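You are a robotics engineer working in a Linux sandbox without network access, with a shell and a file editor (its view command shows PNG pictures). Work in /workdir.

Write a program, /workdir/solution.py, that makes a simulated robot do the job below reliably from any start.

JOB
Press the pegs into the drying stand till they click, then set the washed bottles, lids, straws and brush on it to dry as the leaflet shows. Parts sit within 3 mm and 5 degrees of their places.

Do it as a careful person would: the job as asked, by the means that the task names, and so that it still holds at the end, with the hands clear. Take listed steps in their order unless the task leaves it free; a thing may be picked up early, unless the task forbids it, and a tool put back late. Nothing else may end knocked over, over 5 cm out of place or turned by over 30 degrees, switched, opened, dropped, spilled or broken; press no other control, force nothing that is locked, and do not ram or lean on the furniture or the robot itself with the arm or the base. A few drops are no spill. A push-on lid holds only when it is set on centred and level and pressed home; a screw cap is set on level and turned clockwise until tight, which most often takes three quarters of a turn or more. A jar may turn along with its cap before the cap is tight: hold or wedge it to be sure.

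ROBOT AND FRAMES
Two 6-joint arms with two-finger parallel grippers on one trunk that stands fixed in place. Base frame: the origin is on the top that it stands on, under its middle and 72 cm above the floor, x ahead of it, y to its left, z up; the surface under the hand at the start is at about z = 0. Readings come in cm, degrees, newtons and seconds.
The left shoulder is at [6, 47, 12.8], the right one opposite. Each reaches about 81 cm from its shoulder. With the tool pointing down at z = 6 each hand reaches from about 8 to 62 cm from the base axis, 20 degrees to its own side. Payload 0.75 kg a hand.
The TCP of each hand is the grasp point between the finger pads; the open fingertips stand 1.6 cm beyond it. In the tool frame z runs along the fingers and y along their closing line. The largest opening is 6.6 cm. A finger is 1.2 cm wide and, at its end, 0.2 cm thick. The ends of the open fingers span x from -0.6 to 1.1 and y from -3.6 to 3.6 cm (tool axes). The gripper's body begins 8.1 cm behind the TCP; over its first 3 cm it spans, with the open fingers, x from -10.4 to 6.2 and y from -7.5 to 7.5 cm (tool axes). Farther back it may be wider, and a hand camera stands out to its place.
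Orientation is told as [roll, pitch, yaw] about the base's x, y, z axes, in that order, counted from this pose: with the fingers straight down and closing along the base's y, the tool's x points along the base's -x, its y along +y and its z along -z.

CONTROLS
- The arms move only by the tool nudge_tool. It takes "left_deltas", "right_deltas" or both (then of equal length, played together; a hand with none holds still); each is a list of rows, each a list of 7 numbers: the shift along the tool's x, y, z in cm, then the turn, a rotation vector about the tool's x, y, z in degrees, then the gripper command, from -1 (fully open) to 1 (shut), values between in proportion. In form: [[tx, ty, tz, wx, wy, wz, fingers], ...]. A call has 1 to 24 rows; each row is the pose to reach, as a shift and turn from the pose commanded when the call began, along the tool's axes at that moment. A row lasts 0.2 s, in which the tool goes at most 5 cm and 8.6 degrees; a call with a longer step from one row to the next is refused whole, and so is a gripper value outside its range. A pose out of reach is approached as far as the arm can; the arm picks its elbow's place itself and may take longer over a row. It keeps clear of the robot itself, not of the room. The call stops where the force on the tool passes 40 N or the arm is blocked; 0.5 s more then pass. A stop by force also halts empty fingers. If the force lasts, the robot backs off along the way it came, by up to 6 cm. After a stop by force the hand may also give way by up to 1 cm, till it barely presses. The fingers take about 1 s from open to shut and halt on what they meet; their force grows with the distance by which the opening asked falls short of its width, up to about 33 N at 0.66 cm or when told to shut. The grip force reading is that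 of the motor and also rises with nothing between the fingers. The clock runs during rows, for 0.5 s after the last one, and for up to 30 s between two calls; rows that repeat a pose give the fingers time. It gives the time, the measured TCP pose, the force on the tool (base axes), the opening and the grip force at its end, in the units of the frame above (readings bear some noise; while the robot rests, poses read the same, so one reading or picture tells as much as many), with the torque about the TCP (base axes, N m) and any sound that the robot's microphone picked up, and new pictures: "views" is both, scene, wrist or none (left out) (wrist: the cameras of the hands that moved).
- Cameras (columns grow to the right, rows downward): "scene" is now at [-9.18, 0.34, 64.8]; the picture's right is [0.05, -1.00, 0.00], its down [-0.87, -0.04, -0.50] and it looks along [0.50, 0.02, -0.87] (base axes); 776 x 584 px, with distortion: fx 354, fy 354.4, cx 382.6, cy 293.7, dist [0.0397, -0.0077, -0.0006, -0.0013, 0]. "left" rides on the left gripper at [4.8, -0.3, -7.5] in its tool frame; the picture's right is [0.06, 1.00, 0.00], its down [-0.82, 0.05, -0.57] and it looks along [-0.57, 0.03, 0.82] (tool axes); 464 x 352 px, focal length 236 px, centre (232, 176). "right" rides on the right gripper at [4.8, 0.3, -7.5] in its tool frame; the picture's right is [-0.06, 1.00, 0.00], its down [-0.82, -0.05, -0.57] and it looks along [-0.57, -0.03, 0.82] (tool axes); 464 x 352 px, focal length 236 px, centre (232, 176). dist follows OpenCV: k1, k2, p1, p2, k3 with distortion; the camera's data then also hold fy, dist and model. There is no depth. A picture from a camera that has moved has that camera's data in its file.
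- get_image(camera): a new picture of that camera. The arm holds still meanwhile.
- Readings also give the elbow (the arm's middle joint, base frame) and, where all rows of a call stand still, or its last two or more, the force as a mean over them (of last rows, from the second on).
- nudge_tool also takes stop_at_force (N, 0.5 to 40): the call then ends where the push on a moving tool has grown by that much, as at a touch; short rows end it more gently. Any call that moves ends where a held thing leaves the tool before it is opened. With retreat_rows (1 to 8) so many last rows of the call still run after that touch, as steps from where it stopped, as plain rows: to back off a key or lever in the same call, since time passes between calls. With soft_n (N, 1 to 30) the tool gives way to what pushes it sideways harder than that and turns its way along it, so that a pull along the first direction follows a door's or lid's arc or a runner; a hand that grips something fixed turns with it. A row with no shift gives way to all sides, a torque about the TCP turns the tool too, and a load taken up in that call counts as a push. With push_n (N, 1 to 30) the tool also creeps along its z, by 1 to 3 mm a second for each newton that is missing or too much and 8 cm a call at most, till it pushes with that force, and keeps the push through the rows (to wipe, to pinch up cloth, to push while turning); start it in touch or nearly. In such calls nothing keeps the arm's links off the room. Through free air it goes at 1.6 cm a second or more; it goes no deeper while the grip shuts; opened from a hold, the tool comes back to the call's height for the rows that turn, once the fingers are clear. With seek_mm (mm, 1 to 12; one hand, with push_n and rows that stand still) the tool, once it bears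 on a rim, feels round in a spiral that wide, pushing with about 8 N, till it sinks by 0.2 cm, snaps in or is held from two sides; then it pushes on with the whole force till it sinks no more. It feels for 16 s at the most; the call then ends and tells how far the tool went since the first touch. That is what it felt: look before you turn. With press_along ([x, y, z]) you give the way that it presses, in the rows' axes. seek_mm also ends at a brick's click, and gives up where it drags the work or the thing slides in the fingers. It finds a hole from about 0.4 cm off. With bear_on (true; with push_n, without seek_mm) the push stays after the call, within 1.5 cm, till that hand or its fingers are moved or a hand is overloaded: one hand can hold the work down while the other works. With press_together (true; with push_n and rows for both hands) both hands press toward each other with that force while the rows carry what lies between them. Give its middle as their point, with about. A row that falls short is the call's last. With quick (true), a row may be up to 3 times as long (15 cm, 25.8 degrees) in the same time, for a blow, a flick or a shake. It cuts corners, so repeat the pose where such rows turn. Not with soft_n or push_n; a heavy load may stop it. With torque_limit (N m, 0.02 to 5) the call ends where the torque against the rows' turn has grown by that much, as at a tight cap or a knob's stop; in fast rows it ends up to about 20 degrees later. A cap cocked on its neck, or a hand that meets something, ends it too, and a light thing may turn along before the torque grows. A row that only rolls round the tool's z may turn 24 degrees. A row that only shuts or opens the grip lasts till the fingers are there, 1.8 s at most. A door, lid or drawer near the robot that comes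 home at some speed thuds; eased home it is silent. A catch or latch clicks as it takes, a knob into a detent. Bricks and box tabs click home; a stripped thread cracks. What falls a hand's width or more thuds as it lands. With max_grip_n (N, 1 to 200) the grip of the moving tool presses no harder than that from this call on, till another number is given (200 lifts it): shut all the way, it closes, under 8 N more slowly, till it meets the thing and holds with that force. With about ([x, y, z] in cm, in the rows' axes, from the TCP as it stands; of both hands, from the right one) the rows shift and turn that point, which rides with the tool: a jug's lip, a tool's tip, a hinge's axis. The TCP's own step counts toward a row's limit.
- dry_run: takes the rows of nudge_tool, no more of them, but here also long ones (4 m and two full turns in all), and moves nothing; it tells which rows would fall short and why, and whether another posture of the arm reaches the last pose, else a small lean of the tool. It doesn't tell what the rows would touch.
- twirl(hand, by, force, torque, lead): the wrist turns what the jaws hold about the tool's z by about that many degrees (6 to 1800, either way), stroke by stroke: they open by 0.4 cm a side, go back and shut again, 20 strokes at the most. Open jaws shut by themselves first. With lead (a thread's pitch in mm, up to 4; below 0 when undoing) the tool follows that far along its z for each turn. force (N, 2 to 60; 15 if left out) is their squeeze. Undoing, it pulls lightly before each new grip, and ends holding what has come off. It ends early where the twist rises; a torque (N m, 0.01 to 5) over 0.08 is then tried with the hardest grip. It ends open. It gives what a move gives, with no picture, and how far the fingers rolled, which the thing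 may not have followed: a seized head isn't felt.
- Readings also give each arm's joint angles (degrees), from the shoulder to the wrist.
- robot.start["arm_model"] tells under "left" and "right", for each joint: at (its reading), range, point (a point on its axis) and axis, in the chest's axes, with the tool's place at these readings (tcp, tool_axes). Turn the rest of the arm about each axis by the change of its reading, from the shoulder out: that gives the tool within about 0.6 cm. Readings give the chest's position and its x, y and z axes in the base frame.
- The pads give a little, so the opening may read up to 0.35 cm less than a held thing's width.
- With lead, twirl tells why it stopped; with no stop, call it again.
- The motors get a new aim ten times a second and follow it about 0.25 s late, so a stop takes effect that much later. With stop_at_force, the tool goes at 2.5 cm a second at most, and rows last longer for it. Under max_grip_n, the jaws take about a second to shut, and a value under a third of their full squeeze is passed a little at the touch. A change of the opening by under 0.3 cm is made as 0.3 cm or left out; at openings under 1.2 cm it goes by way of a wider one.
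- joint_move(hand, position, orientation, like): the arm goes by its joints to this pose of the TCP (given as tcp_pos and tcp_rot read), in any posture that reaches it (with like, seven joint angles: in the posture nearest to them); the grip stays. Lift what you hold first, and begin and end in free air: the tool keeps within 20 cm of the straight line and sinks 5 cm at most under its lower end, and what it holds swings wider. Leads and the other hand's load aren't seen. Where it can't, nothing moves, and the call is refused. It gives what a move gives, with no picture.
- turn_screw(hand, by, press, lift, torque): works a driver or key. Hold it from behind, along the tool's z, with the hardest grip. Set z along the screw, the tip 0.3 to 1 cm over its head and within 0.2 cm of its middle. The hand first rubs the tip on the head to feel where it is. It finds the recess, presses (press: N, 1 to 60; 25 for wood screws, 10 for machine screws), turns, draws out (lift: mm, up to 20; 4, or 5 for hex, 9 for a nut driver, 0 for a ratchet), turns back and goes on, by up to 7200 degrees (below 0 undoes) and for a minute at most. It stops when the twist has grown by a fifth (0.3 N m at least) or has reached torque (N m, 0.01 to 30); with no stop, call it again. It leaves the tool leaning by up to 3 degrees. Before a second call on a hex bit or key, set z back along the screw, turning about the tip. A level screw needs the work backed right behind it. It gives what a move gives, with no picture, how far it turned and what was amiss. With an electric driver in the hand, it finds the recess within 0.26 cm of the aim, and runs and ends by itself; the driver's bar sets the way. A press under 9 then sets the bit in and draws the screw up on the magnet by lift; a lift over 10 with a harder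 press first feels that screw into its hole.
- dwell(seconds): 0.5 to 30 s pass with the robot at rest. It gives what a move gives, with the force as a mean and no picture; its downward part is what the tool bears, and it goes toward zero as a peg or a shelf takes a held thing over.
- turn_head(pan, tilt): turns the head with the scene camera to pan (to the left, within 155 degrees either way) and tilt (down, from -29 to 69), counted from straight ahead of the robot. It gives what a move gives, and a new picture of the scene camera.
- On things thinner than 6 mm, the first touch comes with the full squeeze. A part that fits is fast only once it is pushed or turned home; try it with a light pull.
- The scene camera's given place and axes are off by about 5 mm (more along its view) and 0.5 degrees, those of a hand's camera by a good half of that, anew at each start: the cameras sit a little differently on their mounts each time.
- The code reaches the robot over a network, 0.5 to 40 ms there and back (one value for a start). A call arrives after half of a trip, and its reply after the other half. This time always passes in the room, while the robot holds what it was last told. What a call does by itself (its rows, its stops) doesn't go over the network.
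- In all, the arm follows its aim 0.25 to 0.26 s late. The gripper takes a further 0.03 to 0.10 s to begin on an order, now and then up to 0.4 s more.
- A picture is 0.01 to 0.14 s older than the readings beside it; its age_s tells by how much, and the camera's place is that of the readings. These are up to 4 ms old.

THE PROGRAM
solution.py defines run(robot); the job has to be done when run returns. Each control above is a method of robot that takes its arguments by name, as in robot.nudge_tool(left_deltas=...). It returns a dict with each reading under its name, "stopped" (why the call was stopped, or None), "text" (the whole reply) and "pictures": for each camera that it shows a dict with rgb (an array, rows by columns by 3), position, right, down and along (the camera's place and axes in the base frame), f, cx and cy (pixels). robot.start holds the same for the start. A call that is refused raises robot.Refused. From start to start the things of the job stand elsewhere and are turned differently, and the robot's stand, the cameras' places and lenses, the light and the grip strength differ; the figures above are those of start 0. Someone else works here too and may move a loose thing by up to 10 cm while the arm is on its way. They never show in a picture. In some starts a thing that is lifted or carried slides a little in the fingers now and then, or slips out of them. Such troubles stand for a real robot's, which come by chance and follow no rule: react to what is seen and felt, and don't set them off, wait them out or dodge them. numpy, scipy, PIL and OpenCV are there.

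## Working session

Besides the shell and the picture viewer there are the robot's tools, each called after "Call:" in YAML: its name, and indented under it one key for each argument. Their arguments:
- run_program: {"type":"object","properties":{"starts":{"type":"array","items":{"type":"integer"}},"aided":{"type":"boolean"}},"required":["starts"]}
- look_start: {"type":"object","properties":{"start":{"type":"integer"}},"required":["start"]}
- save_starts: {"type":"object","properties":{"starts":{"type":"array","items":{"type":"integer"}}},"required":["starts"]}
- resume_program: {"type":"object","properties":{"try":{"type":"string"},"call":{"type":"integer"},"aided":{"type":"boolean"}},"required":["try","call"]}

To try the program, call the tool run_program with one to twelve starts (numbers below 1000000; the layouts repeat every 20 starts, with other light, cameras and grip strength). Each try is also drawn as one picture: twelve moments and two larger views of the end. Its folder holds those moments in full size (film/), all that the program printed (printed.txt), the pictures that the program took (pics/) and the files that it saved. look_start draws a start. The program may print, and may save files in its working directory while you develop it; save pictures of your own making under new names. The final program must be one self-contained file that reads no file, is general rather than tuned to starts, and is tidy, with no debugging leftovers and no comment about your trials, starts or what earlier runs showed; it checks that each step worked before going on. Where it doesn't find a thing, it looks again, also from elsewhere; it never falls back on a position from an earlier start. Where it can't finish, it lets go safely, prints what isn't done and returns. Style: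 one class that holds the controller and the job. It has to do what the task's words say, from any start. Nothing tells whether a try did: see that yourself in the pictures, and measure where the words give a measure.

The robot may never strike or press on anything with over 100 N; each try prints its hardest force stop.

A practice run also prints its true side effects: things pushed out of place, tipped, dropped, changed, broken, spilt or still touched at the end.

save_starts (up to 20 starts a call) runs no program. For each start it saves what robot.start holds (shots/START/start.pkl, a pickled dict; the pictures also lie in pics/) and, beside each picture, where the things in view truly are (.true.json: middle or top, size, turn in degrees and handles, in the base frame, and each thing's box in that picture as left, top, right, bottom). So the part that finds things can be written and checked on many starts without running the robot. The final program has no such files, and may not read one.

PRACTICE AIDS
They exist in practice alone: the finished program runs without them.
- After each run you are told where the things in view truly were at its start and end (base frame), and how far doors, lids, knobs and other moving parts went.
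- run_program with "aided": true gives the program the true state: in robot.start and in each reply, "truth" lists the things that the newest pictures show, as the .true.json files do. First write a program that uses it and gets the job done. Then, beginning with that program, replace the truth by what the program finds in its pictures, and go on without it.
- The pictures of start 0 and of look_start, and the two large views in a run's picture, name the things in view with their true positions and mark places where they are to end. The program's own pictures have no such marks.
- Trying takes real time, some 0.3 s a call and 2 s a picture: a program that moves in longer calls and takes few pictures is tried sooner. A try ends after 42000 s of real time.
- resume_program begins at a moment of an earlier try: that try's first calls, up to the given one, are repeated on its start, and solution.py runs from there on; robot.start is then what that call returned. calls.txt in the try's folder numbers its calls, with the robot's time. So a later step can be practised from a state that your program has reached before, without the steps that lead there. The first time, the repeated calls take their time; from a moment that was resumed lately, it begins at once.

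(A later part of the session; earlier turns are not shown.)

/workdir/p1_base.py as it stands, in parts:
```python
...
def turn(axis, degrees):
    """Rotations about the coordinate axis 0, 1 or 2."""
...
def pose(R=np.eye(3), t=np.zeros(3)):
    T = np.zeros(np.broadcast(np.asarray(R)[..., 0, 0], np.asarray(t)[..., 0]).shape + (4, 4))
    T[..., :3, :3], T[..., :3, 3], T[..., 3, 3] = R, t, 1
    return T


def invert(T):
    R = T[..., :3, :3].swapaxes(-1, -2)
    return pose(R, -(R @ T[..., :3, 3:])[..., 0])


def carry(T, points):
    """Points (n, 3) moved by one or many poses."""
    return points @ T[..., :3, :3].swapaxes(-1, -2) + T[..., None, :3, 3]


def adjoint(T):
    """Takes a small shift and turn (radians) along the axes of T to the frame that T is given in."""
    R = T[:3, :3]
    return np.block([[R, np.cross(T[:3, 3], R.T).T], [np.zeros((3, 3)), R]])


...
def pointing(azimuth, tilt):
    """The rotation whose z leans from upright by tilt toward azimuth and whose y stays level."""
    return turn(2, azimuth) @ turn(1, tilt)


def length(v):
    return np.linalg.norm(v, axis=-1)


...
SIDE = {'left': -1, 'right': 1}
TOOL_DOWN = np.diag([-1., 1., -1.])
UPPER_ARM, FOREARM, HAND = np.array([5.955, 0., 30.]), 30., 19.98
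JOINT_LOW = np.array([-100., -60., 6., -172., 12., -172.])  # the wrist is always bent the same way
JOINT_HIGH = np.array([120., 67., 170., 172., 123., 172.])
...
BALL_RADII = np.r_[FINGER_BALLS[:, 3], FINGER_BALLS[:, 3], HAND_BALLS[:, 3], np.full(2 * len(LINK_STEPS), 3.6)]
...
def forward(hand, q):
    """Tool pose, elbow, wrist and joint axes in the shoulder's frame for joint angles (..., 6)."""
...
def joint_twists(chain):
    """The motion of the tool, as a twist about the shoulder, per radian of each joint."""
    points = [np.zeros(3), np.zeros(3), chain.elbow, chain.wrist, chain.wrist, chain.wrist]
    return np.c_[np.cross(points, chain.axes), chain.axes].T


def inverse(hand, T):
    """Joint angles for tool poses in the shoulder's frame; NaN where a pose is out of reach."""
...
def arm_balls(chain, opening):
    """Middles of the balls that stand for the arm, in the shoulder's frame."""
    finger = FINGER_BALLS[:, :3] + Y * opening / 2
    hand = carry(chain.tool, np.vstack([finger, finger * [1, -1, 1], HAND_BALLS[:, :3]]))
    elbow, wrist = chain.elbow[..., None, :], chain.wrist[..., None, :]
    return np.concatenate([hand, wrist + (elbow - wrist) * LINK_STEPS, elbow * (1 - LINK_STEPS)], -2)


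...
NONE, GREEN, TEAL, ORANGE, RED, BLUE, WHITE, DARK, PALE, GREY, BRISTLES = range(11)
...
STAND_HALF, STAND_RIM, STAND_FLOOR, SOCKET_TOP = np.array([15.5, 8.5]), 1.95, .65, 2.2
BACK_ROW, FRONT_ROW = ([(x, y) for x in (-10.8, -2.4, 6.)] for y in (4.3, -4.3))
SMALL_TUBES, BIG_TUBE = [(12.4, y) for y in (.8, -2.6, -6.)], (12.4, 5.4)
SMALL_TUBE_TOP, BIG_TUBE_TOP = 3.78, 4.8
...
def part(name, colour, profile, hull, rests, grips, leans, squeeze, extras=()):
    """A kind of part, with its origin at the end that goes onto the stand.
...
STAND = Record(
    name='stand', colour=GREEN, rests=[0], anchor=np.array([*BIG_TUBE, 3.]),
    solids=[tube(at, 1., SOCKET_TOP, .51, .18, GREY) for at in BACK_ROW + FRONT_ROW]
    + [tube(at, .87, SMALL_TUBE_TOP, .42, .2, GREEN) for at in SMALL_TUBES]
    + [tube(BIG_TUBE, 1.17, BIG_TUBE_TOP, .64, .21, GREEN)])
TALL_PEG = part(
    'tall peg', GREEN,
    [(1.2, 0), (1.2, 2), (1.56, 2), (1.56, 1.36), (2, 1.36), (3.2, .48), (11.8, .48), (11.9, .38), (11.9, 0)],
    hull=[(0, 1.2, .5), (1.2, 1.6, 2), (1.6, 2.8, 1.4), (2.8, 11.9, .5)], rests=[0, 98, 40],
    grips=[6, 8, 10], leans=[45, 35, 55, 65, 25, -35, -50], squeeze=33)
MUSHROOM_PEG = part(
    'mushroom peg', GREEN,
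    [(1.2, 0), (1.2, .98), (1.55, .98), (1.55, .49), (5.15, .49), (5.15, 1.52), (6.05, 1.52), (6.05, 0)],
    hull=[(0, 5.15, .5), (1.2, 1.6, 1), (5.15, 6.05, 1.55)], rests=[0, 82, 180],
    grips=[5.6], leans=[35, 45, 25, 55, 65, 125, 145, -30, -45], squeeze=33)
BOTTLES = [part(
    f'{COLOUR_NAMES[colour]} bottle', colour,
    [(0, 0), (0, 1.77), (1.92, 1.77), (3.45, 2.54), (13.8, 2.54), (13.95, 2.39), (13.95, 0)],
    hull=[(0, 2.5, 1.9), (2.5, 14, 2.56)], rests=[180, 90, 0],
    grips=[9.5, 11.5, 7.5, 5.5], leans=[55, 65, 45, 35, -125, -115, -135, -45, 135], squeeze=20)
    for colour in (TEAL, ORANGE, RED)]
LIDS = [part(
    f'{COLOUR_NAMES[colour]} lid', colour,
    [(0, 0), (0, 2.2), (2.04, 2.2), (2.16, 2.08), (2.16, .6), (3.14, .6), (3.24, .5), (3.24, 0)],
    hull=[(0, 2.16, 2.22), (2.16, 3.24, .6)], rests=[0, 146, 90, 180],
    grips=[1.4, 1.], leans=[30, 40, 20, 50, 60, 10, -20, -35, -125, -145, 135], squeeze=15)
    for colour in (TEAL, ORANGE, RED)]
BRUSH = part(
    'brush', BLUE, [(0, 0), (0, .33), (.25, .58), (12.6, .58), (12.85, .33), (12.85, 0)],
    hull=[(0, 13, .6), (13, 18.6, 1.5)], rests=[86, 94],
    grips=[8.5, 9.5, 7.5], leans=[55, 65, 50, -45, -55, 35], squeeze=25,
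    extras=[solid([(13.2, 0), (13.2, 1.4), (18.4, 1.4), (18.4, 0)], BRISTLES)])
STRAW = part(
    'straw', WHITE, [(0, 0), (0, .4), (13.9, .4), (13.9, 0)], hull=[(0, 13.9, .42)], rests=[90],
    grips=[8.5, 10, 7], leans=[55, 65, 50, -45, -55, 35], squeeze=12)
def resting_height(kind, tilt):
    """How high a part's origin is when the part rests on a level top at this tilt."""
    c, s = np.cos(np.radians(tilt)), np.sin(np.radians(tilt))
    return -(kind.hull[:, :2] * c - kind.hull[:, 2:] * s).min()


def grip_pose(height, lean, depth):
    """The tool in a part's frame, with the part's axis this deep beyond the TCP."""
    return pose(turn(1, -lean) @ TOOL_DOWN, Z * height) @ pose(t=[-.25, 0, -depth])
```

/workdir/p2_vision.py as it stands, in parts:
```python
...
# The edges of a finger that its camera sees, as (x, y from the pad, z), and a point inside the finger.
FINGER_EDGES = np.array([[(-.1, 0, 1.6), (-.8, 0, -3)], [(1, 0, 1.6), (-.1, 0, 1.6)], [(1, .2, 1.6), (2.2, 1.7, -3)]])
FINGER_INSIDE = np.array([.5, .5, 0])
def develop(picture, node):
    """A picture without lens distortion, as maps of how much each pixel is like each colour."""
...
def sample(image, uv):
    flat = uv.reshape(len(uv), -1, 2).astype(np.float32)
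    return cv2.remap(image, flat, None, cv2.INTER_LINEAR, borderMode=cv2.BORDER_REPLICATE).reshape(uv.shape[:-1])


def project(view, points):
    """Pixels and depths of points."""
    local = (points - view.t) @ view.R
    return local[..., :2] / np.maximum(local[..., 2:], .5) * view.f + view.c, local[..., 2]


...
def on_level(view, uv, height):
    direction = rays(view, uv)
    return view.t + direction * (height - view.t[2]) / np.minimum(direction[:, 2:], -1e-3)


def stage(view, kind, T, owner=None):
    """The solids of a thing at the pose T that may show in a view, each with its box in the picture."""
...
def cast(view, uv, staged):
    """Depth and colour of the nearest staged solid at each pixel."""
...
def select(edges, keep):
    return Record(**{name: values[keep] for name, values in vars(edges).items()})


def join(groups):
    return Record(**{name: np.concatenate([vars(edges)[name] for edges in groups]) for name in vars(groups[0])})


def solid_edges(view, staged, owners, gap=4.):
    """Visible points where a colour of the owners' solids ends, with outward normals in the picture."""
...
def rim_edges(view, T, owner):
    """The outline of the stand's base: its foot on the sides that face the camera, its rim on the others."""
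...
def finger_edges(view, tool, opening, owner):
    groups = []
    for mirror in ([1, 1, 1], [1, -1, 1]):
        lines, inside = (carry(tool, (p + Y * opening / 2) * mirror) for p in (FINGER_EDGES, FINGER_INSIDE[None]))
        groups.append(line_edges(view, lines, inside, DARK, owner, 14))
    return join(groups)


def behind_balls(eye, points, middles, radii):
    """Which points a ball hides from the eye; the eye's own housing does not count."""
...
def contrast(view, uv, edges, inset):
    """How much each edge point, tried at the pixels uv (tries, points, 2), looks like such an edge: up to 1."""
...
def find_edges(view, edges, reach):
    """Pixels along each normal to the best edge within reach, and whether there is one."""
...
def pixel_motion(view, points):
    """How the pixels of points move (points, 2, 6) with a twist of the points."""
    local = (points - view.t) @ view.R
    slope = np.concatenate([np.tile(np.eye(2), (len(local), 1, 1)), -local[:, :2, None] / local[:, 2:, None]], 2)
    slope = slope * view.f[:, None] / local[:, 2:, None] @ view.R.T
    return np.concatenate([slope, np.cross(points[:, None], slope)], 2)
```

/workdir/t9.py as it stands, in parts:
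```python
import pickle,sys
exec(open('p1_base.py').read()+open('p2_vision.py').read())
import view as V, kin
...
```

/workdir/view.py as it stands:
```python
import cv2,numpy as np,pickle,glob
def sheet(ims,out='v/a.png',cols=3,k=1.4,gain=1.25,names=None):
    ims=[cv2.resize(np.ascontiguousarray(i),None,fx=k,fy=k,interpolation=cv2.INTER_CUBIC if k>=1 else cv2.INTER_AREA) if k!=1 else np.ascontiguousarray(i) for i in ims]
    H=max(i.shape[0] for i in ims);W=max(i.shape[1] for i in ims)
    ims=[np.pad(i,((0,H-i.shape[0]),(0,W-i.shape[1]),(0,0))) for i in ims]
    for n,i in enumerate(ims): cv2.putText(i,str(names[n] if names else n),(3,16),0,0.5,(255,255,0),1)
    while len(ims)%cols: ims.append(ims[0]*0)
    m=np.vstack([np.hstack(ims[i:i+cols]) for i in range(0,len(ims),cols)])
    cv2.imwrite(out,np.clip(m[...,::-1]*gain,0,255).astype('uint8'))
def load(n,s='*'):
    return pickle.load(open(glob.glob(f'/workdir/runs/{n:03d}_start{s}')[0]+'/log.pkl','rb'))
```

```bash
cd /workdir; python3 - <<'E'
s=open('p2_vision.py').read()
s=s.replace("FINGER_EDGES = np.array([[(-.1, 0, 1.6), (-.8, 0, -3)], [(1, 0, 1.6), (-.1, 0, 1.6)], [(1, .2, 1.6), (2.2, 1.7, -3)]])",
"FINGER_EDGES = np.array([[(-.18, 0, 1.6), (-.87, 0, -2.5)], [(.83, 0, 1.6), (-.18, 0, 1.6)],\n                         [(.83, .13, 1.6), (1.52, 1.21, -1.5)]])")
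s+='''
def kind_edges(view, kind, T, gap):
    """The edges that a lone thing of this kind would show at the pose T."""
    edges = solid_edges(view, stage(view, kind, T, 0), [0], gap)
    if kind is STAND:
        return join([select(edges, edges.colour == GREEN), rim_edges(view, T, 0)])
    return edges


def match(view, kind, pixels):
    """For each way that a kind can rest: how well it fits with its anchor on the best of these pixels."""
    results = []
    for tilt in kind.rests:
        reach = 30 if kind is STAND else kind.top * abs(np.sin(np.radians(tilt)))
        for azimuth in np.linspace(0, 180 if kind is STRAW else 360, int(min(5 * reach + 1, 72)), endpoint=False):
            R = pointing(azimuth, tilt)
            anchor = R @ kind.anchor
            spots = on_level(view, pixels, anchor[2] + (0 if kind is STAND else resting_height(kind, tilt) + .5)) - anchor
            middle = spots.mean(0)
            edges = kind_edges(view, kind, pose(R, middle), 6)
            if len(edges.points) < 10:
                continue
            uv = project(view, edges.points + (spots - middle)[:, None])[0]
            score = contrast(view, uv, edges, 2.5 if kind is STRAW else 2).mean(1)
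            if kind is STRAW:  # a bright line that goes on beyond the straw's ends is a rim
                flanks = select(edges, abs((edges.points - middle) @ R[:, 2] - kind.top / 2) > kind.top / 2 - 2.5)
                beyond = flanks.points + np.sign((flanks.points - middle - anchor) @ R[:, 2])[:, None] * 3 * R[:, 2]
                if len(beyond):
                    uv = project(view, beyond + (spots - middle)[:, None])[0]
                    score -= .7 * contrast(view, uv, flanks, 2.5).clip(0).mean(1)
            for best in np.argsort(-score)[:2]:
                results.append(Record(score=score[best], pose=pose(R, spots[best]), size=len(edges.points)))
    return results


def roughness(view, points):
    """How speckled the picture is round these points."""
    speckle = abs(np.log(view.value + 10) - cv2.GaussianBlur(np.log(view.value + 10), (0, 0), 1.5))
    return np.median(sample(speckle, project(view, points)[0][None]))


# ---------------------------------------------------------------- the room

SHOULDERS = {hand: np.array([6., -47. * side, 12.8]) for hand, side in SIDE.items()}
TABLE_LOW, TABLE_HIGH = np.array([-7., -56.]), np.array([66., 65.])
LEAFLET_CORNER, LEAFLET_TOP = np.array([44., 20.]), 33.  # the hands keep out of the table's far left corner
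RIM_HEIGHT = 1.9  # of the trays and the stand; only fingers go lower
# The robot's own fixed parts as cylinders (one end, other end, radius).
ROBOT_FRAME = [((1, 0, 0), (1, 0, 3), 5.5), ((1, 0, 0), (-12, 0, 64), 3.5)] + [
    ((6, y, 0), (6, y, top), radius) for y in (47, -47) for top, radius in ((2, 11.5), (9, 7.5))]


def cylinder_gaps(points, cylinders):
    """Distance of points (..., 3) from the nearest cylinder (middle, axis, half length, radius, rounding)."""
    middle, axis, (half, radius, rounding) = cylinders[:, :3], cylinders[:, 3:6], cylinders[:, 6:].T
    along = points @ axis.T - (middle * axis).sum(1)
    square = (points ** 2).sum(-1)[..., None] - 2 * points @ middle.T + (middle ** 2).sum(1)
    across, along = np.sqrt((square - along ** 2).clip(0)) - radius, abs(along) - half
    return (np.hypot(across.clip(0), along.clip(0)) + np.maximum(across, along).clip(None, 0) - rounding).min(-1)


def cylinder(a, b, radius):
    a, b = np.array(a, float), np.array(b, float)
    return [*(a + b) / 2, *(b - a) / length(b - a), length(b - a) / 2, radius, 0]


def surface_balls(kind):
    """Small balls (x, y, z, radius) that stand for a carried part."""
    balls = []
    for low, high, radius in kind.hull:
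        ring = turn(2, np.arange(0, 360, 45))[:, :2, 0] * (radius - .4) if radius > .7 else [(0, 0)]
        for z in np.linspace(low + .2, high - .2, int((high - low) / (2 if radius > .7 else 1)) + 2):
            balls += [(x, y, z, min(radius, .55)) for x, y in ring]
    return np.array(balls)


def posture_cost(q):
    """Infinite outside the joint ranges, and higher near their ends and near a straight elbow or wrist."""
    room = np.minimum(q - JOINT_LOW, JOINT_HIGH - q)
    cost = (np.exp(-np.nan_to_num(room).clip(0) / [4, 4, 9, 6, 10, 6]) * [2, 2, 12, 2, 4, 2]).sum(-1)
    cost += (q[..., 3] / 100) ** 2 + (q[..., 5] / 200) ** 2
    return np.where((room > 0).all(-1), cost, np.inf)

'''
open('p2_vision.py','w').write(s)
s=open('p1_base.py').read()
s=s.replace("[-.25, 0, -depth]","[-.3, 0, -depth]").replace("JOINT_LOW = np.array([-100., -60., 6.,","JOINT_LOW = np.array([-100., -60., 22.,")
open('p1_base.py','w').write(s)
E
cat > p3_job.py <<'E'

SPINS = pose(turn(2, np.arange(0, 360, 15)))
DEPTHS = (.3, .8, 1.2, 1.5)
BACK_OFF = 6.  # from a grip, along the fingers
HOVER = 2.5  # over the point where a part begins to enter its place
ATTEMPTS = 6


class DryingStandJob:
    """The estimate of the scene, the control of the arms and the job itself.

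    A step that does not work raises RuntimeError; the job then gets the hands free, looks again and goes on.
    """

    def __init__(self, robot):
        self.robot, self.random = robot, np.random.default_rng(0)
        self.nodes, self.covariance = [], np.zeros((0, 0))
        self.cameras = {'scene': self.add_node(None, self.given_pose(robot.start), [.7] * 3 + [.7] * 3)}
        self.arms = {}
        for hand, side in SIDE.items():
            base = self.add_node(None, pose(t=SHOULDERS[hand]), [.35] * 3 + [.35] * 3)
            arm = self.arms[hand] = self.add_node(base, None, [1.2, 1.5, 1.5, 3.5, 3.5, 3.5])
            vars(arm).update(hand=hand, offset=np.zeros(6), angles=None, grip=-1., load=None,
                             way=np.ones(6), extra_lag=np.zeros((2, 6)))
            mount = pose(turn(2, 3.43 * side) @ turn(1, -35.1) @ turn(2, 90), [4.75, .29 * side, -7.53])
            self.cameras[hand] = self.add_node(arm, mount, [.18, .18, .35, .3, .3, .3])
        self.stand = self.add_body(STAND)
        self.places = self.leaflet()
        self.parts = [self.add_body(place.kind) for place in self.places]
        self.read(robot.start)
        for arm in self.arms.values():
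            arm.aim = arm.angles

    @staticmethod
    def leaflet():
        """The places on the stand in the leaflet's order: where each part's origin rests and where it enters."""
        def place(kind, at, rest, entry, support=None):
            return Record(kind=kind, pose=pose(t=[*at, rest]), entry=entry - rest, support=support, part=None,
                          snaps=kind in (TALL_PEG, MUSHROOM_PEG))
        seat = SOCKET_TOP - 1.2
        tall = [place(TALL_PEG, at, seat, SOCKET_TOP) for at in BACK_ROW]
        short = [place(MUSHROOM_PEG, at, seat, SOCKET_TOP) for at in FRONT_ROW]
        bottles = [place(kind, at, seat + 1.56, seat + TALL_PEG.top, peg) for kind, at, peg in zip(BOTTLES, BACK_ROW, tall)]
        top = seat + MUSHROOM_PEG.top
        lids = [place(kind, at, top - 1.8, top, peg) for kind, at, peg in zip(LIDS, FRONT_ROW, short)]
        straws = [place(STRAW, at, STAND_FLOOR, SMALL_TUBE_TOP) for at in SMALL_TUBES]
        return tall + short + bottles[::-1] + lids[::-1] + [place(BRUSH, BIG_TUBE, STAND_FLOOR, BIG_TUBE_TOP)] + straws

    # ------------------------------------------------------------ the estimate

    def add_node(self, parent, T, spread):
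        """Six unknowns: the error of a pose relative to its parent or, without a pose, of an arm's joints."""
        first = len(self.covariance)
        node = Record(parent=parent, pose=T, number=len(self.nodes), slot=slice(first, first + 6))
        self.nodes.append(node)
        self.covariance = np.pad(self.covariance, (0, 6))
        self.covariance[node.slot, node.slot] = np.diag(np.radians(spread) if T is None else self.sigmas(spread)) ** 2
        return node

    def add_body(self, kind):
        body = self.add_node(None, pose(), np.ones(6))
        body.kind, body.found, body.ever_found = kind, False, False
        return body

    @staticmethod
    def sigmas(spread):
        return np.r_[spread[:3], np.radians(spread[3:])]

    @staticmethod
    def given_pose(reply):
        picture = reply['pictures']['scene']
        u, _, v = np.linalg.svd(np.array([picture['right'], picture['down'], picture['along']], float).T)
        return pose(u @ v, picture['position'])

    def where(self, node):
        if node is None:
            return pose()
        if node.pose is None:
            return self.where(node.parent) @ forward(node.hand, node.angles + node.offset).tool
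        return self.where(node.parent) @ node.pose

    def twists(self, node):
        """How a node moves with each unknown."""
        if node is None:
            return np.zeros((6, len(self.covariance)))
        twists = self.twists(node.parent)
        if node.pose is None:
            chain = forward(node.hand, node.angles + node.offset)
            twists[:, node.slot] += adjoint(self.where(node.parent)) @ joint_twists(chain)
        else:
            twists[:, node.slot] += adjoint(self.where(node))
        return twists

    def correct(self, change):
        for node in self.nodes:
            step = change[node.slot]
            if node.pose is None:
                node.offset = node.offset + np.degrees(step)
            else:
                node.pose = node.pose @ pose(cv2.Rodrigues(step[3:])[0], step[:3])

    def loosen(self, node, spread):
        """Adds doubt about a pose: along the hand's axes if it is held, else along the table's, about its middle."""
        T = self.where(node)
        if node.parent is not None and node.parent.pose is None:
            axes = self.where(node.parent)
        else:
            axes = pose(t=T[:3, 3] + T[:3, 2] * getattr(getattr(node, 'kind', None), 'top', 0) / 2)
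        root = adjoint(invert(T) @ axes) * self.sigmas(spread)
        self.covariance[node.slot, node.slot] += root @ root.T

    def assume(self, body, parent, T, spread):
        """Forgets what was known of a body and takes it to be at T, relative to its new parent."""
        body.parent, body.pose, body.found, body.ever_found = parent, T, True, True
        self.covariance[body.slot], self.covariance[:, body.slot] = 0, 0
        self.loosen(body, spread)

    def read(self, reply):
        """Takes over the readings; the farther a joint has gone, the less its error is known."""
        self.reading = reply
        for hand, arm in self.arms.items():
            roll, pitch, yaw = reply[hand + '_tcp_rot']
            tool = pose(turn(2, yaw) @ turn(1, pitch) @ turn(0, roll) @ TOOL_DOWN, reply[hand + '_tcp_pos'] - SHOULDERS[hand])
            angles, joints = inverse(hand, tool), np.delete(reply[hand + '_joint angles'], 2)
            angles = angles if (abs(angles - joints) < 3).all() else joints
            if arm.angles is not None:
                drift = np.radians([.05, .05, .05, .12, .12, .12]) ** 2 * length(angles - arm.angles) / 60
                self.covariance[arm.slot, arm.slot] += np.diag(drift)
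            arm.angles, arm.opening = angles, reply[hand + '_grip_width']

    def aim_view(self, view):
        T = self.where(view.node)
        view.R, view.t = T[:3, :3], T[:3, 3]

    def known(self):
        return [body for body in [self.stand] + self.parts if body.found]

    def stage_known(self, view):
        return [item for body in self.known() for item in stage(view, body.kind, self.where(body), body.number)]

    def balls(self, hand, q, opening):
        arm = self.arms[hand]
        return carry(arm.parent.pose, arm_balls(forward(hand, q + arm.offset), opening))

    def hidden_by_arms(self, eye, points):
        middles = np.vstack([self.balls(hand, arm.angles, arm.opening) for hand, arm in self.arms.items()])
        return behind_balls(eye, points, middles, np.tile(BALL_RADII + .1, 2))

    def expected_edges(self, view, nodes):
        """The edges that these bodies (for an arm: its fingers) should show, and how their pixels move."""
        self.aim_view(view)
        staged, numbers = self.stage_known(view), [node.number for node in nodes]
        groups = [solid_edges(view, staged, numbers)]
        if self.stand.number in numbers:
            rim = rim_edges(view, self.where(self.stand), self.stand.number)
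            groups.append(select(rim, cast(view, project(view, rim.points)[0], staged)[1] == NONE))
        edges = join(groups)
        if len(edges.points):
            inner = project(view, edges.points)[0] - 1.5 * edges.normals
            black = (sample(view.black, inner[None])[0] > .5) & (edges.colour != DARK)
            edges = select(edges, ~black & ~self.hidden_by_arms(view.t, edges.points))
        arm = view.node.parent
        if arm is not None and arm.number in numbers:
            edges = join([edges, finger_edges(view, self.where(arm), arm.opening, arm.number)])
        edges.motion = np.zeros((len(edges.points), 2, len(self.covariance)))
        for number in np.unique(edges.owner):
            chosen = edges.owner == number
            relative = self.twists(self.nodes[number]) - self.twists(view.node)
            edges.motion[chosen] = pixel_motion(view, edges.points[chosen]) @ relative
        return edges

    def coarse_search(self, views, nodes, root):
        """Tries many corrections that the doubt allows; gives the best, in units of that doubt."""
        groups = [(view, self.expected_edges(view, nodes)) for view in views]
        groups = [(view, select(edges, slice(None, None, len(edges.points) // 130 + 1)))
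                  for view, edges in groups if len(edges.points)]
        if not groups:
            return np.zeros(len(root))
        motion = np.vstack([edges.motion for _, edges in groups]) @ root
        _, strengths, ways = np.linalg.svd(motion.reshape(-1, len(root)), full_matrices=False)
        spread, ways = strengths[:7] / np.sqrt(len(motion)), ways[:7]
        best = np.zeros((1, len(ways)))
        if spread[0] < 1.5:
            return best[0] @ ways
        for pixels, count in ((1e3, int(min(12 * spread[0] * spread[1], 5000)) + 300), (4, 600), (2, 400), (1, 300)):
            noise = self.random.normal(size=(count, len(ways))) * np.minimum(1.1, pixels / (spread + 1e-9))
            tries = np.vstack([best, best[self.random.integers(len(best), size=count)] + noise])
            score = sum(contrast(view, project(view, edges.points)[0] + np.tensordot(tries, edges.motion @ (root @ ways.T), (1, 2)),
                                 edges, 2.2).sum(1) for view, edges in groups)
            best = tries[np.argsort(.004 * (tries ** 2).sum(1) - score / len(motion))[:8]]
        return best[0] @ ways

    def fit(self, views, nodes, focus):
        """Corrects the estimate by the edges of these nodes. Gives the change and, for each node, the number of
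        its edge points in view and the share of them that were found."""
        root, size = np.linalg.cholesky(self.covariance + 1e-12 * np.eye(len(self.covariance))), len(self.covariance)
        taken = self.coarse_search(views, focus or nodes, root)
        self.correct(root @ taken)
        for reach in (8, 5, 3.5, 2.5):
            rows, offsets, weights, owners, slack, widening = [], [], [], [], [], []
            for view in views:
                edges = self.expected_edges(view, nodes)
                row = np.einsum('ni,nij->nj', edges.normals, edges.motion) @ root
                scale = view.f[0] / project(view, edges.points)[1]
                noise = np.hypot(.45, .025 * scale)
                limit = np.clip(3 * length(row), 2.5, reach) + .03 * scale
                offset, found = find_edges(view, edges, limit)
                crowd = np.bincount(edges.owner, minlength=1)[edges.owner] / 25
                rows.append(row)
                offsets.append(np.where(found, offset, 99))
                weights.append(found / np.maximum(noise, limit / 5) ** 2 / crowd.clip(1))
                owners.append(edges.owner)
                slack.append(np.maximum(1.5 * noise, limit / 4))
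                # every outline may look a little wider or narrower than it is, in each picture anew
                widening.append((edges.owner[:, None] == np.unique(edges.owner)) * .6 * noise[:, None])
            offset, weight, owner, slack = (np.concatenate(values) for values in (offsets, weights, owners, slack))
            columns = np.cumsum([0] + [block.shape[1] for block in widening])
            A = np.c_[np.vstack(rows), np.vstack([np.pad(block, ((0, 0), (first, columns[-1] - first - block.shape[1])))
                                                  for block, first in zip(widening, columns)])]
            step, before = np.zeros(A.shape[1]), np.pad(taken, (0, columns[-1]))
            for _ in range(4):
                weighted = A * (weight / (1 + ((offset - A @ step) / slack) ** 2))[:, None]
                information = np.eye(len(step)) + weighted.T @ A
                step = np.linalg.solve(information, weighted.T @ offset - before)
            self.correct(root @ step[:size])
            taken = taken + step[:size]
        self.covariance = root @ np.linalg.inv(information)[:size, :size] @ root.T
        good = abs(offset - A @ step) < 1.3 * slack
        return {node.number: ((owner == node.number).sum(), good[owner == node.number].sum() / max((owner == node.number).sum(), 1))
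                for node in nodes}

    def observe(self, views, focus=()):
        """Fits all that is known to the views, leaving out what they contradict. Gives both lists of numbers:
        the bodies that the views confirm and those that they contradict."""
        bodies, wrong = self.known(), []
        covariance = self.covariance.copy()
        saved = [(node, name, getattr(node, name)) for node in self.nodes for name in ('pose', 'offset') if hasattr(node, name)]
        while bodies:
            tally = self.fit(views, bodies, [body for body in focus if body.number not in wrong])
            needed = {body.number: .5 if any(body is other for other in focus) else .35 for body in bodies}
            failed = [number for number, (count, share) in tally.items() if count >= 12 and share < needed[number]]
            if not failed:
                return [number for number, (count, _) in tally.items() if count >= 12], wrong
            wrong += failed
            bodies = [body for body in bodies if body.number not in wrong]
            self.covariance = covariance.copy()
            for node, name, value in saved:
                setattr(node, name, value)
        return [], wrong

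    # ------------------------------------------------------------ looking for things

    def develop_all(self, reply):
        return {name: develop(picture, self.cameras[name]) for name, picture in reply['pictures'].items()}

    def look(self, *names):
        """New pictures of these cameras, with the readings that belong to them."""
        rows = {hand + '_deltas': [[0] * 6 + [arm.grip]] for hand, arm in self.arms.items() if hand in names}
        shown = 'scene' if not rows else 'both' if 'scene' in names else 'wrist'
        reply = self.robot.nudge_tool(**rows or {'left_deltas': [[0] * 6 + [self.arms['left'].grip]]}, views=shown)
        self.read(reply)
        return list(self.develop_all(reply).values())

    def confirm(self, views, *bodies):
        """Measures bodies anew, allowing for a small and then a larger shift; raises if one is not there."""
        for wide in (False, True):
            for body in bodies:
                if body.parent is not None and body.parent.pose is None:
                    self.loosen(body, [.8, .04, .8, 1, 9, 1] if wide else [.1, .01, .1, .2, 1.2, .2])
                elif body is self.stand:
                    self.loosen(body, [1, 1, 0, 0, 0, 4] if wide else [.15, .15, 0, 0, 0, .5])
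                else:
                    self.loosen(body, [.8, .8, .4, 5, 5, 6] if wide else [.2, .2, .03, .3, .3, 1])
            seen, _ = self.observe(views, bodies)
            bodies = [body for body in bodies if body.number not in seen or self.doubled(body)]
            if not bodies:
                return
        for body in bodies:
            body.found = body.parent is not None and body.parent.pose is None
        raise RuntimeError(f'the {bodies[0].kind.name} is not seen where it should be')

    def middle(self, body):
        return carry(self.where(body), body.kind.anchor[None])[0]

    def doubled(self, body):
        return any(other is not body and other.found and other.kind is body.kind
                   and length(self.middle(other) - self.middle(body)) < .7 for other in self.parts)

    def unexplained(self, view, colour):
        """Pixels of a colour that lie over the table and belong to nothing known."""
        if colour == WHITE:
            ground = cv2.morphologyEx(view.value, cv2.MORPH_OPEN, np.ones((13, 13), np.uint8))
            mask = (view.value > 1.2 * ground) & (view.like[WHITE] > .5) & (view.value > 1.15 * np.median(view.value))
        else:
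            mask = view.like[colour] > .6
        rows, columns = np.nonzero(mask)
        uv = np.c_[columns, rows][(rows + columns) % 2 == 0].astype(float)
        spots = on_level(view, uv, 1.5 if colour == WHITE else 5)
        keep = ((spots[:, :2] > TABLE_LOW) & (spots[:, :2] < TABLE_HIGH)).all(1) & ~(spots[:, :2] > LEAFLET_CORNER + 2).all(1)
        if colour == WHITE and self.stand.found:
            beside = abs(carry(invert(self.where(self.stand)), spots)[:, :2]) - STAND_HALF
            keep &= abs(beside.max(1)) > 1
        uv, staged = uv[keep], self.stage_known(view)
        for shift in ((0, 0), (2, 0), (-2, 0), (0, 2), (0, -2)):
            uv = uv[cast(view, uv + shift, staged)[1] != colour]
        return uv

    def detect(self, view):
        """Looks all over a view for the things that are missing, the large ones first."""
        for kind in [STAND, *BOTTLES, TALL_PEG, MUSHROOM_PEG, *LIDS, BRUSH, STRAW]:
            missing = [body for body in [self.stand] + self.parts if body.kind is kind and not body.found]
            if not missing or not (self.stand.found or kind is STAND):
                continue
            self.aim_view(view)
            pixels = self.unexplained(view, kind.colour)
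            cells = (pixels // 70) @ [1, 100]
            guesses = [guess for cell in np.unique(cells) if (cells == cell).sum() > 5
                       for guess in match(view, kind, pixels[cells == cell]) if guess.score > .4]
            tested = []
            for guess in sorted(guesses, key=lambda guess: -guess.score * guess.size ** .25):
                spot = carry(guess.pose, kind.anchor[None])
                if not missing or len(tested) > 8:
                    break
                free = len(pixels) and length(pixels - project(view, spot)[0]).min() < 2.5
                if free and sum(length(spot - other)[0] < 2 for other in tested) < 2:
                    if self.adopt(view, missing[0], guess.pose):
                        missing.pop(0)
                        pixels = self.unexplained(view, kind.colour)
                    else:
                        tested.append(spot)

    def adopt(self, view, body, T):
        """Takes a guessed pose for a body if its outline fits there."""
        kind, before = body.kind, (body.parent, body.pose, body.ever_found)
        if kind is BRUSH:
            head = np.array([(x, y, z) for x in (-.6, .6) for y in (-.6, .6) for z in np.linspace(14, 17.5, 12)])
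            flipped = T @ pose(turn(1, 180), Z * kind.top)
            T = max(T, flipped, key=lambda end: roughness(view, carry(end, head)))
        upright = abs(T[2, 2]) > .99
        self.assume(body, None, T, [.7, .7, .02, .05, .05, 3] if kind is STAND
                    else [.5, .5, .25, 1, 1, 1] if upright else [.6, .6, .7, 3, 3, 5])
        if body.number in self.observe([view], [body])[0] and not self.doubled(body):
            return True
        body.found, (body.parent, body.pose, body.ever_found) = False, before
        return False

    def survey(self, name='scene'):
        """Checks everything against a new picture and looks for what has gone from its place."""
        view, = self.look(name)
        for number in self.observe([view])[1]:
            body = self.nodes[number]
            body.found = body.parent is not None
        self.detect(view)
E
cat > build.sh <<'E'
cd /workdir; cat p1_base.py p2_vision.py p3_job.py p4_act.py > job.py
E
echo > p4_act.py; sh build.sh
cat > dbg.py <<'E'
import json,time,pickle,glob
from job import *
import view as V
np.set_printoptions(precision=2,suppress=True,linewidth=170)
def overlay(j,view,k=1,nodes=None):
    e=j.expected_edges(view,nodes or j.known());im=cv2.resize(view.rgb,None,fx=k,fy=k,interpolation=cv2.INTER_CUBIC)
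    if not len(e.points): return im
    off,ok=find_edges(view,e,np.full(len(e.points),3.))
    for p,o,g in zip(project(view,e.points)[0],off,ok):
        cv2.circle(im,tuple(int(v*16) for v in (p+.5)*k-.5),14,(0,0,255) if g and abs(o)<1 else (255,0,255) if g else (255,255,0),-1,shift=4)
    return im
def middle(j,b):
    return carry(j.where(b),(Z*(b.kind.hull[:,1].max()/2 if b.kind is not STAND else 2.4))[None])[0]
KEY={'stand':'stand','tall peg':'tall','mushroom peg':'mush','brush':'brush','straw':'straw'}
def same(b,name):
    n=b.kind.name
    return KEY[n] in name if n in KEY else (n.split()[0] in name and ('lid' in name)==('lid' in n))
def compare(j,things):
    out=[]
    for t in things:
        c=[b for b in j.known() if same(b,t['name'])]
        d=min((middle(j,b)-t['centre'] for b in c),key=length) if c else np.full(3,99.)
        out.append((t['name'],d))
    return out
E
cat > t10.py <<'E'
from dbg import *
import sys
for s in map(int,sys.argv[1:]):
    st=pickle.load(open(f'shots/{s}/start.pkl','rb'));j=DryingStandJob(Record(start=st));t=time.time()
    v=j.develop_all(st);j.detect(v['scene'])
    c=compare(j,json.load(open(f'shots/{s}/pics/000_scene.true.json'))['things']);m=np.median([d for _,d in c],0)
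    print(s,'%.1fs'%(time.time()-t),m,'missing',[b.kind.name for b in j.parts if not b.found],[(n,d-m) for n,d in c if length(d-m)>.9],'brush',j.where(j.parts[12])[:3,2],flush=True)
V.sheet([overlay(j,v['scene'],2)[300:800,250:1400]],cols=1,k=1)
E
python3 t10.py 0 1 2 3
```

```text
0 5.6s [ 0.17  0.39 -0.35] missing ['mushroom peg'] [('teal bottle lid', array([-0.79, -0.28,  1.21])), ('thick straw', array([ 0.54,  0.61, -0.6 ])), ('orange bottle lid', array([-1.19, -0.73,  0.85])), ('thick straw', array([-2.66,  0.61, -0.6 ])), ('red bottle lid', array([-1.2 , -1.03,  0.91])), ('thick straw', array([ 0.69,  0.57, -0.59])), ('mushroom peg', array([ 0.91, -0.86, -1.78])), ('tall peg', array([ 0.57,  7.04, -0.42])), ('tall peg', array([-7.64, -1.64, -2.74]))] brush [-0.06 -1.   -0.07]
1 5.2s [-0.41 -0.03 -0.34] missing [] [('teal bottle lid', array([-1.11, -1.24,  0.8 ])), ('thick straw', array([ 3.44,  0.31, -0.49])), ('orange bottle lid', array([-0.58, -0.77,  1.03])), ('red bottle lid', array([-0.21, -0.74,  0.71])), ('tall peg', array([ 3.59, -2.12, -4.12])), ('mushroom peg', array([ 1.2 , -0.97, -1.98]))] brush [ 0.1  -0.99 -0.08]
2 6.9s [-0.12  0.1  -0.28] missing [] [('teal bottle lid', array([-1.18, -1.2 ,  1.05])), ('thick straw', array([ 0.14,  0.64, -0.78])), ('orange bottle lid', array([-1.75, -0.35,  1.1 ])), ('tall peg', array([ 3.63, -3.14, -4.35]))] brush [ 0.23 -0.97 -0.07]
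3 5.3s [-0.12 -0.15 -0.56] missing ['mushroom peg'] [('teal open bottle', array([ 5.15,  2.77, -5.06])), ('teal bottle lid', array([-0.56,  0.26,  1.08])), ('thick straw', array([ 0.49, -2.54, -0.17])), ('orange bottle lid', array([-0.76, -0.75,  1.03])), ('thick straw', array([ 0.63,  0.78, -0.28])), ('red bottle lid', array([-0.91, -0.38,  0.73])), ('thick straw', array([ 0.7 ,  0.71, -0.38])), ('tall peg', array([ 3.23, -2.28, -4.72])), ('mushroom peg', array([ 1.39, -6.99,  0.14]))] brush [ 0.24 -0.97 -0.07]
```

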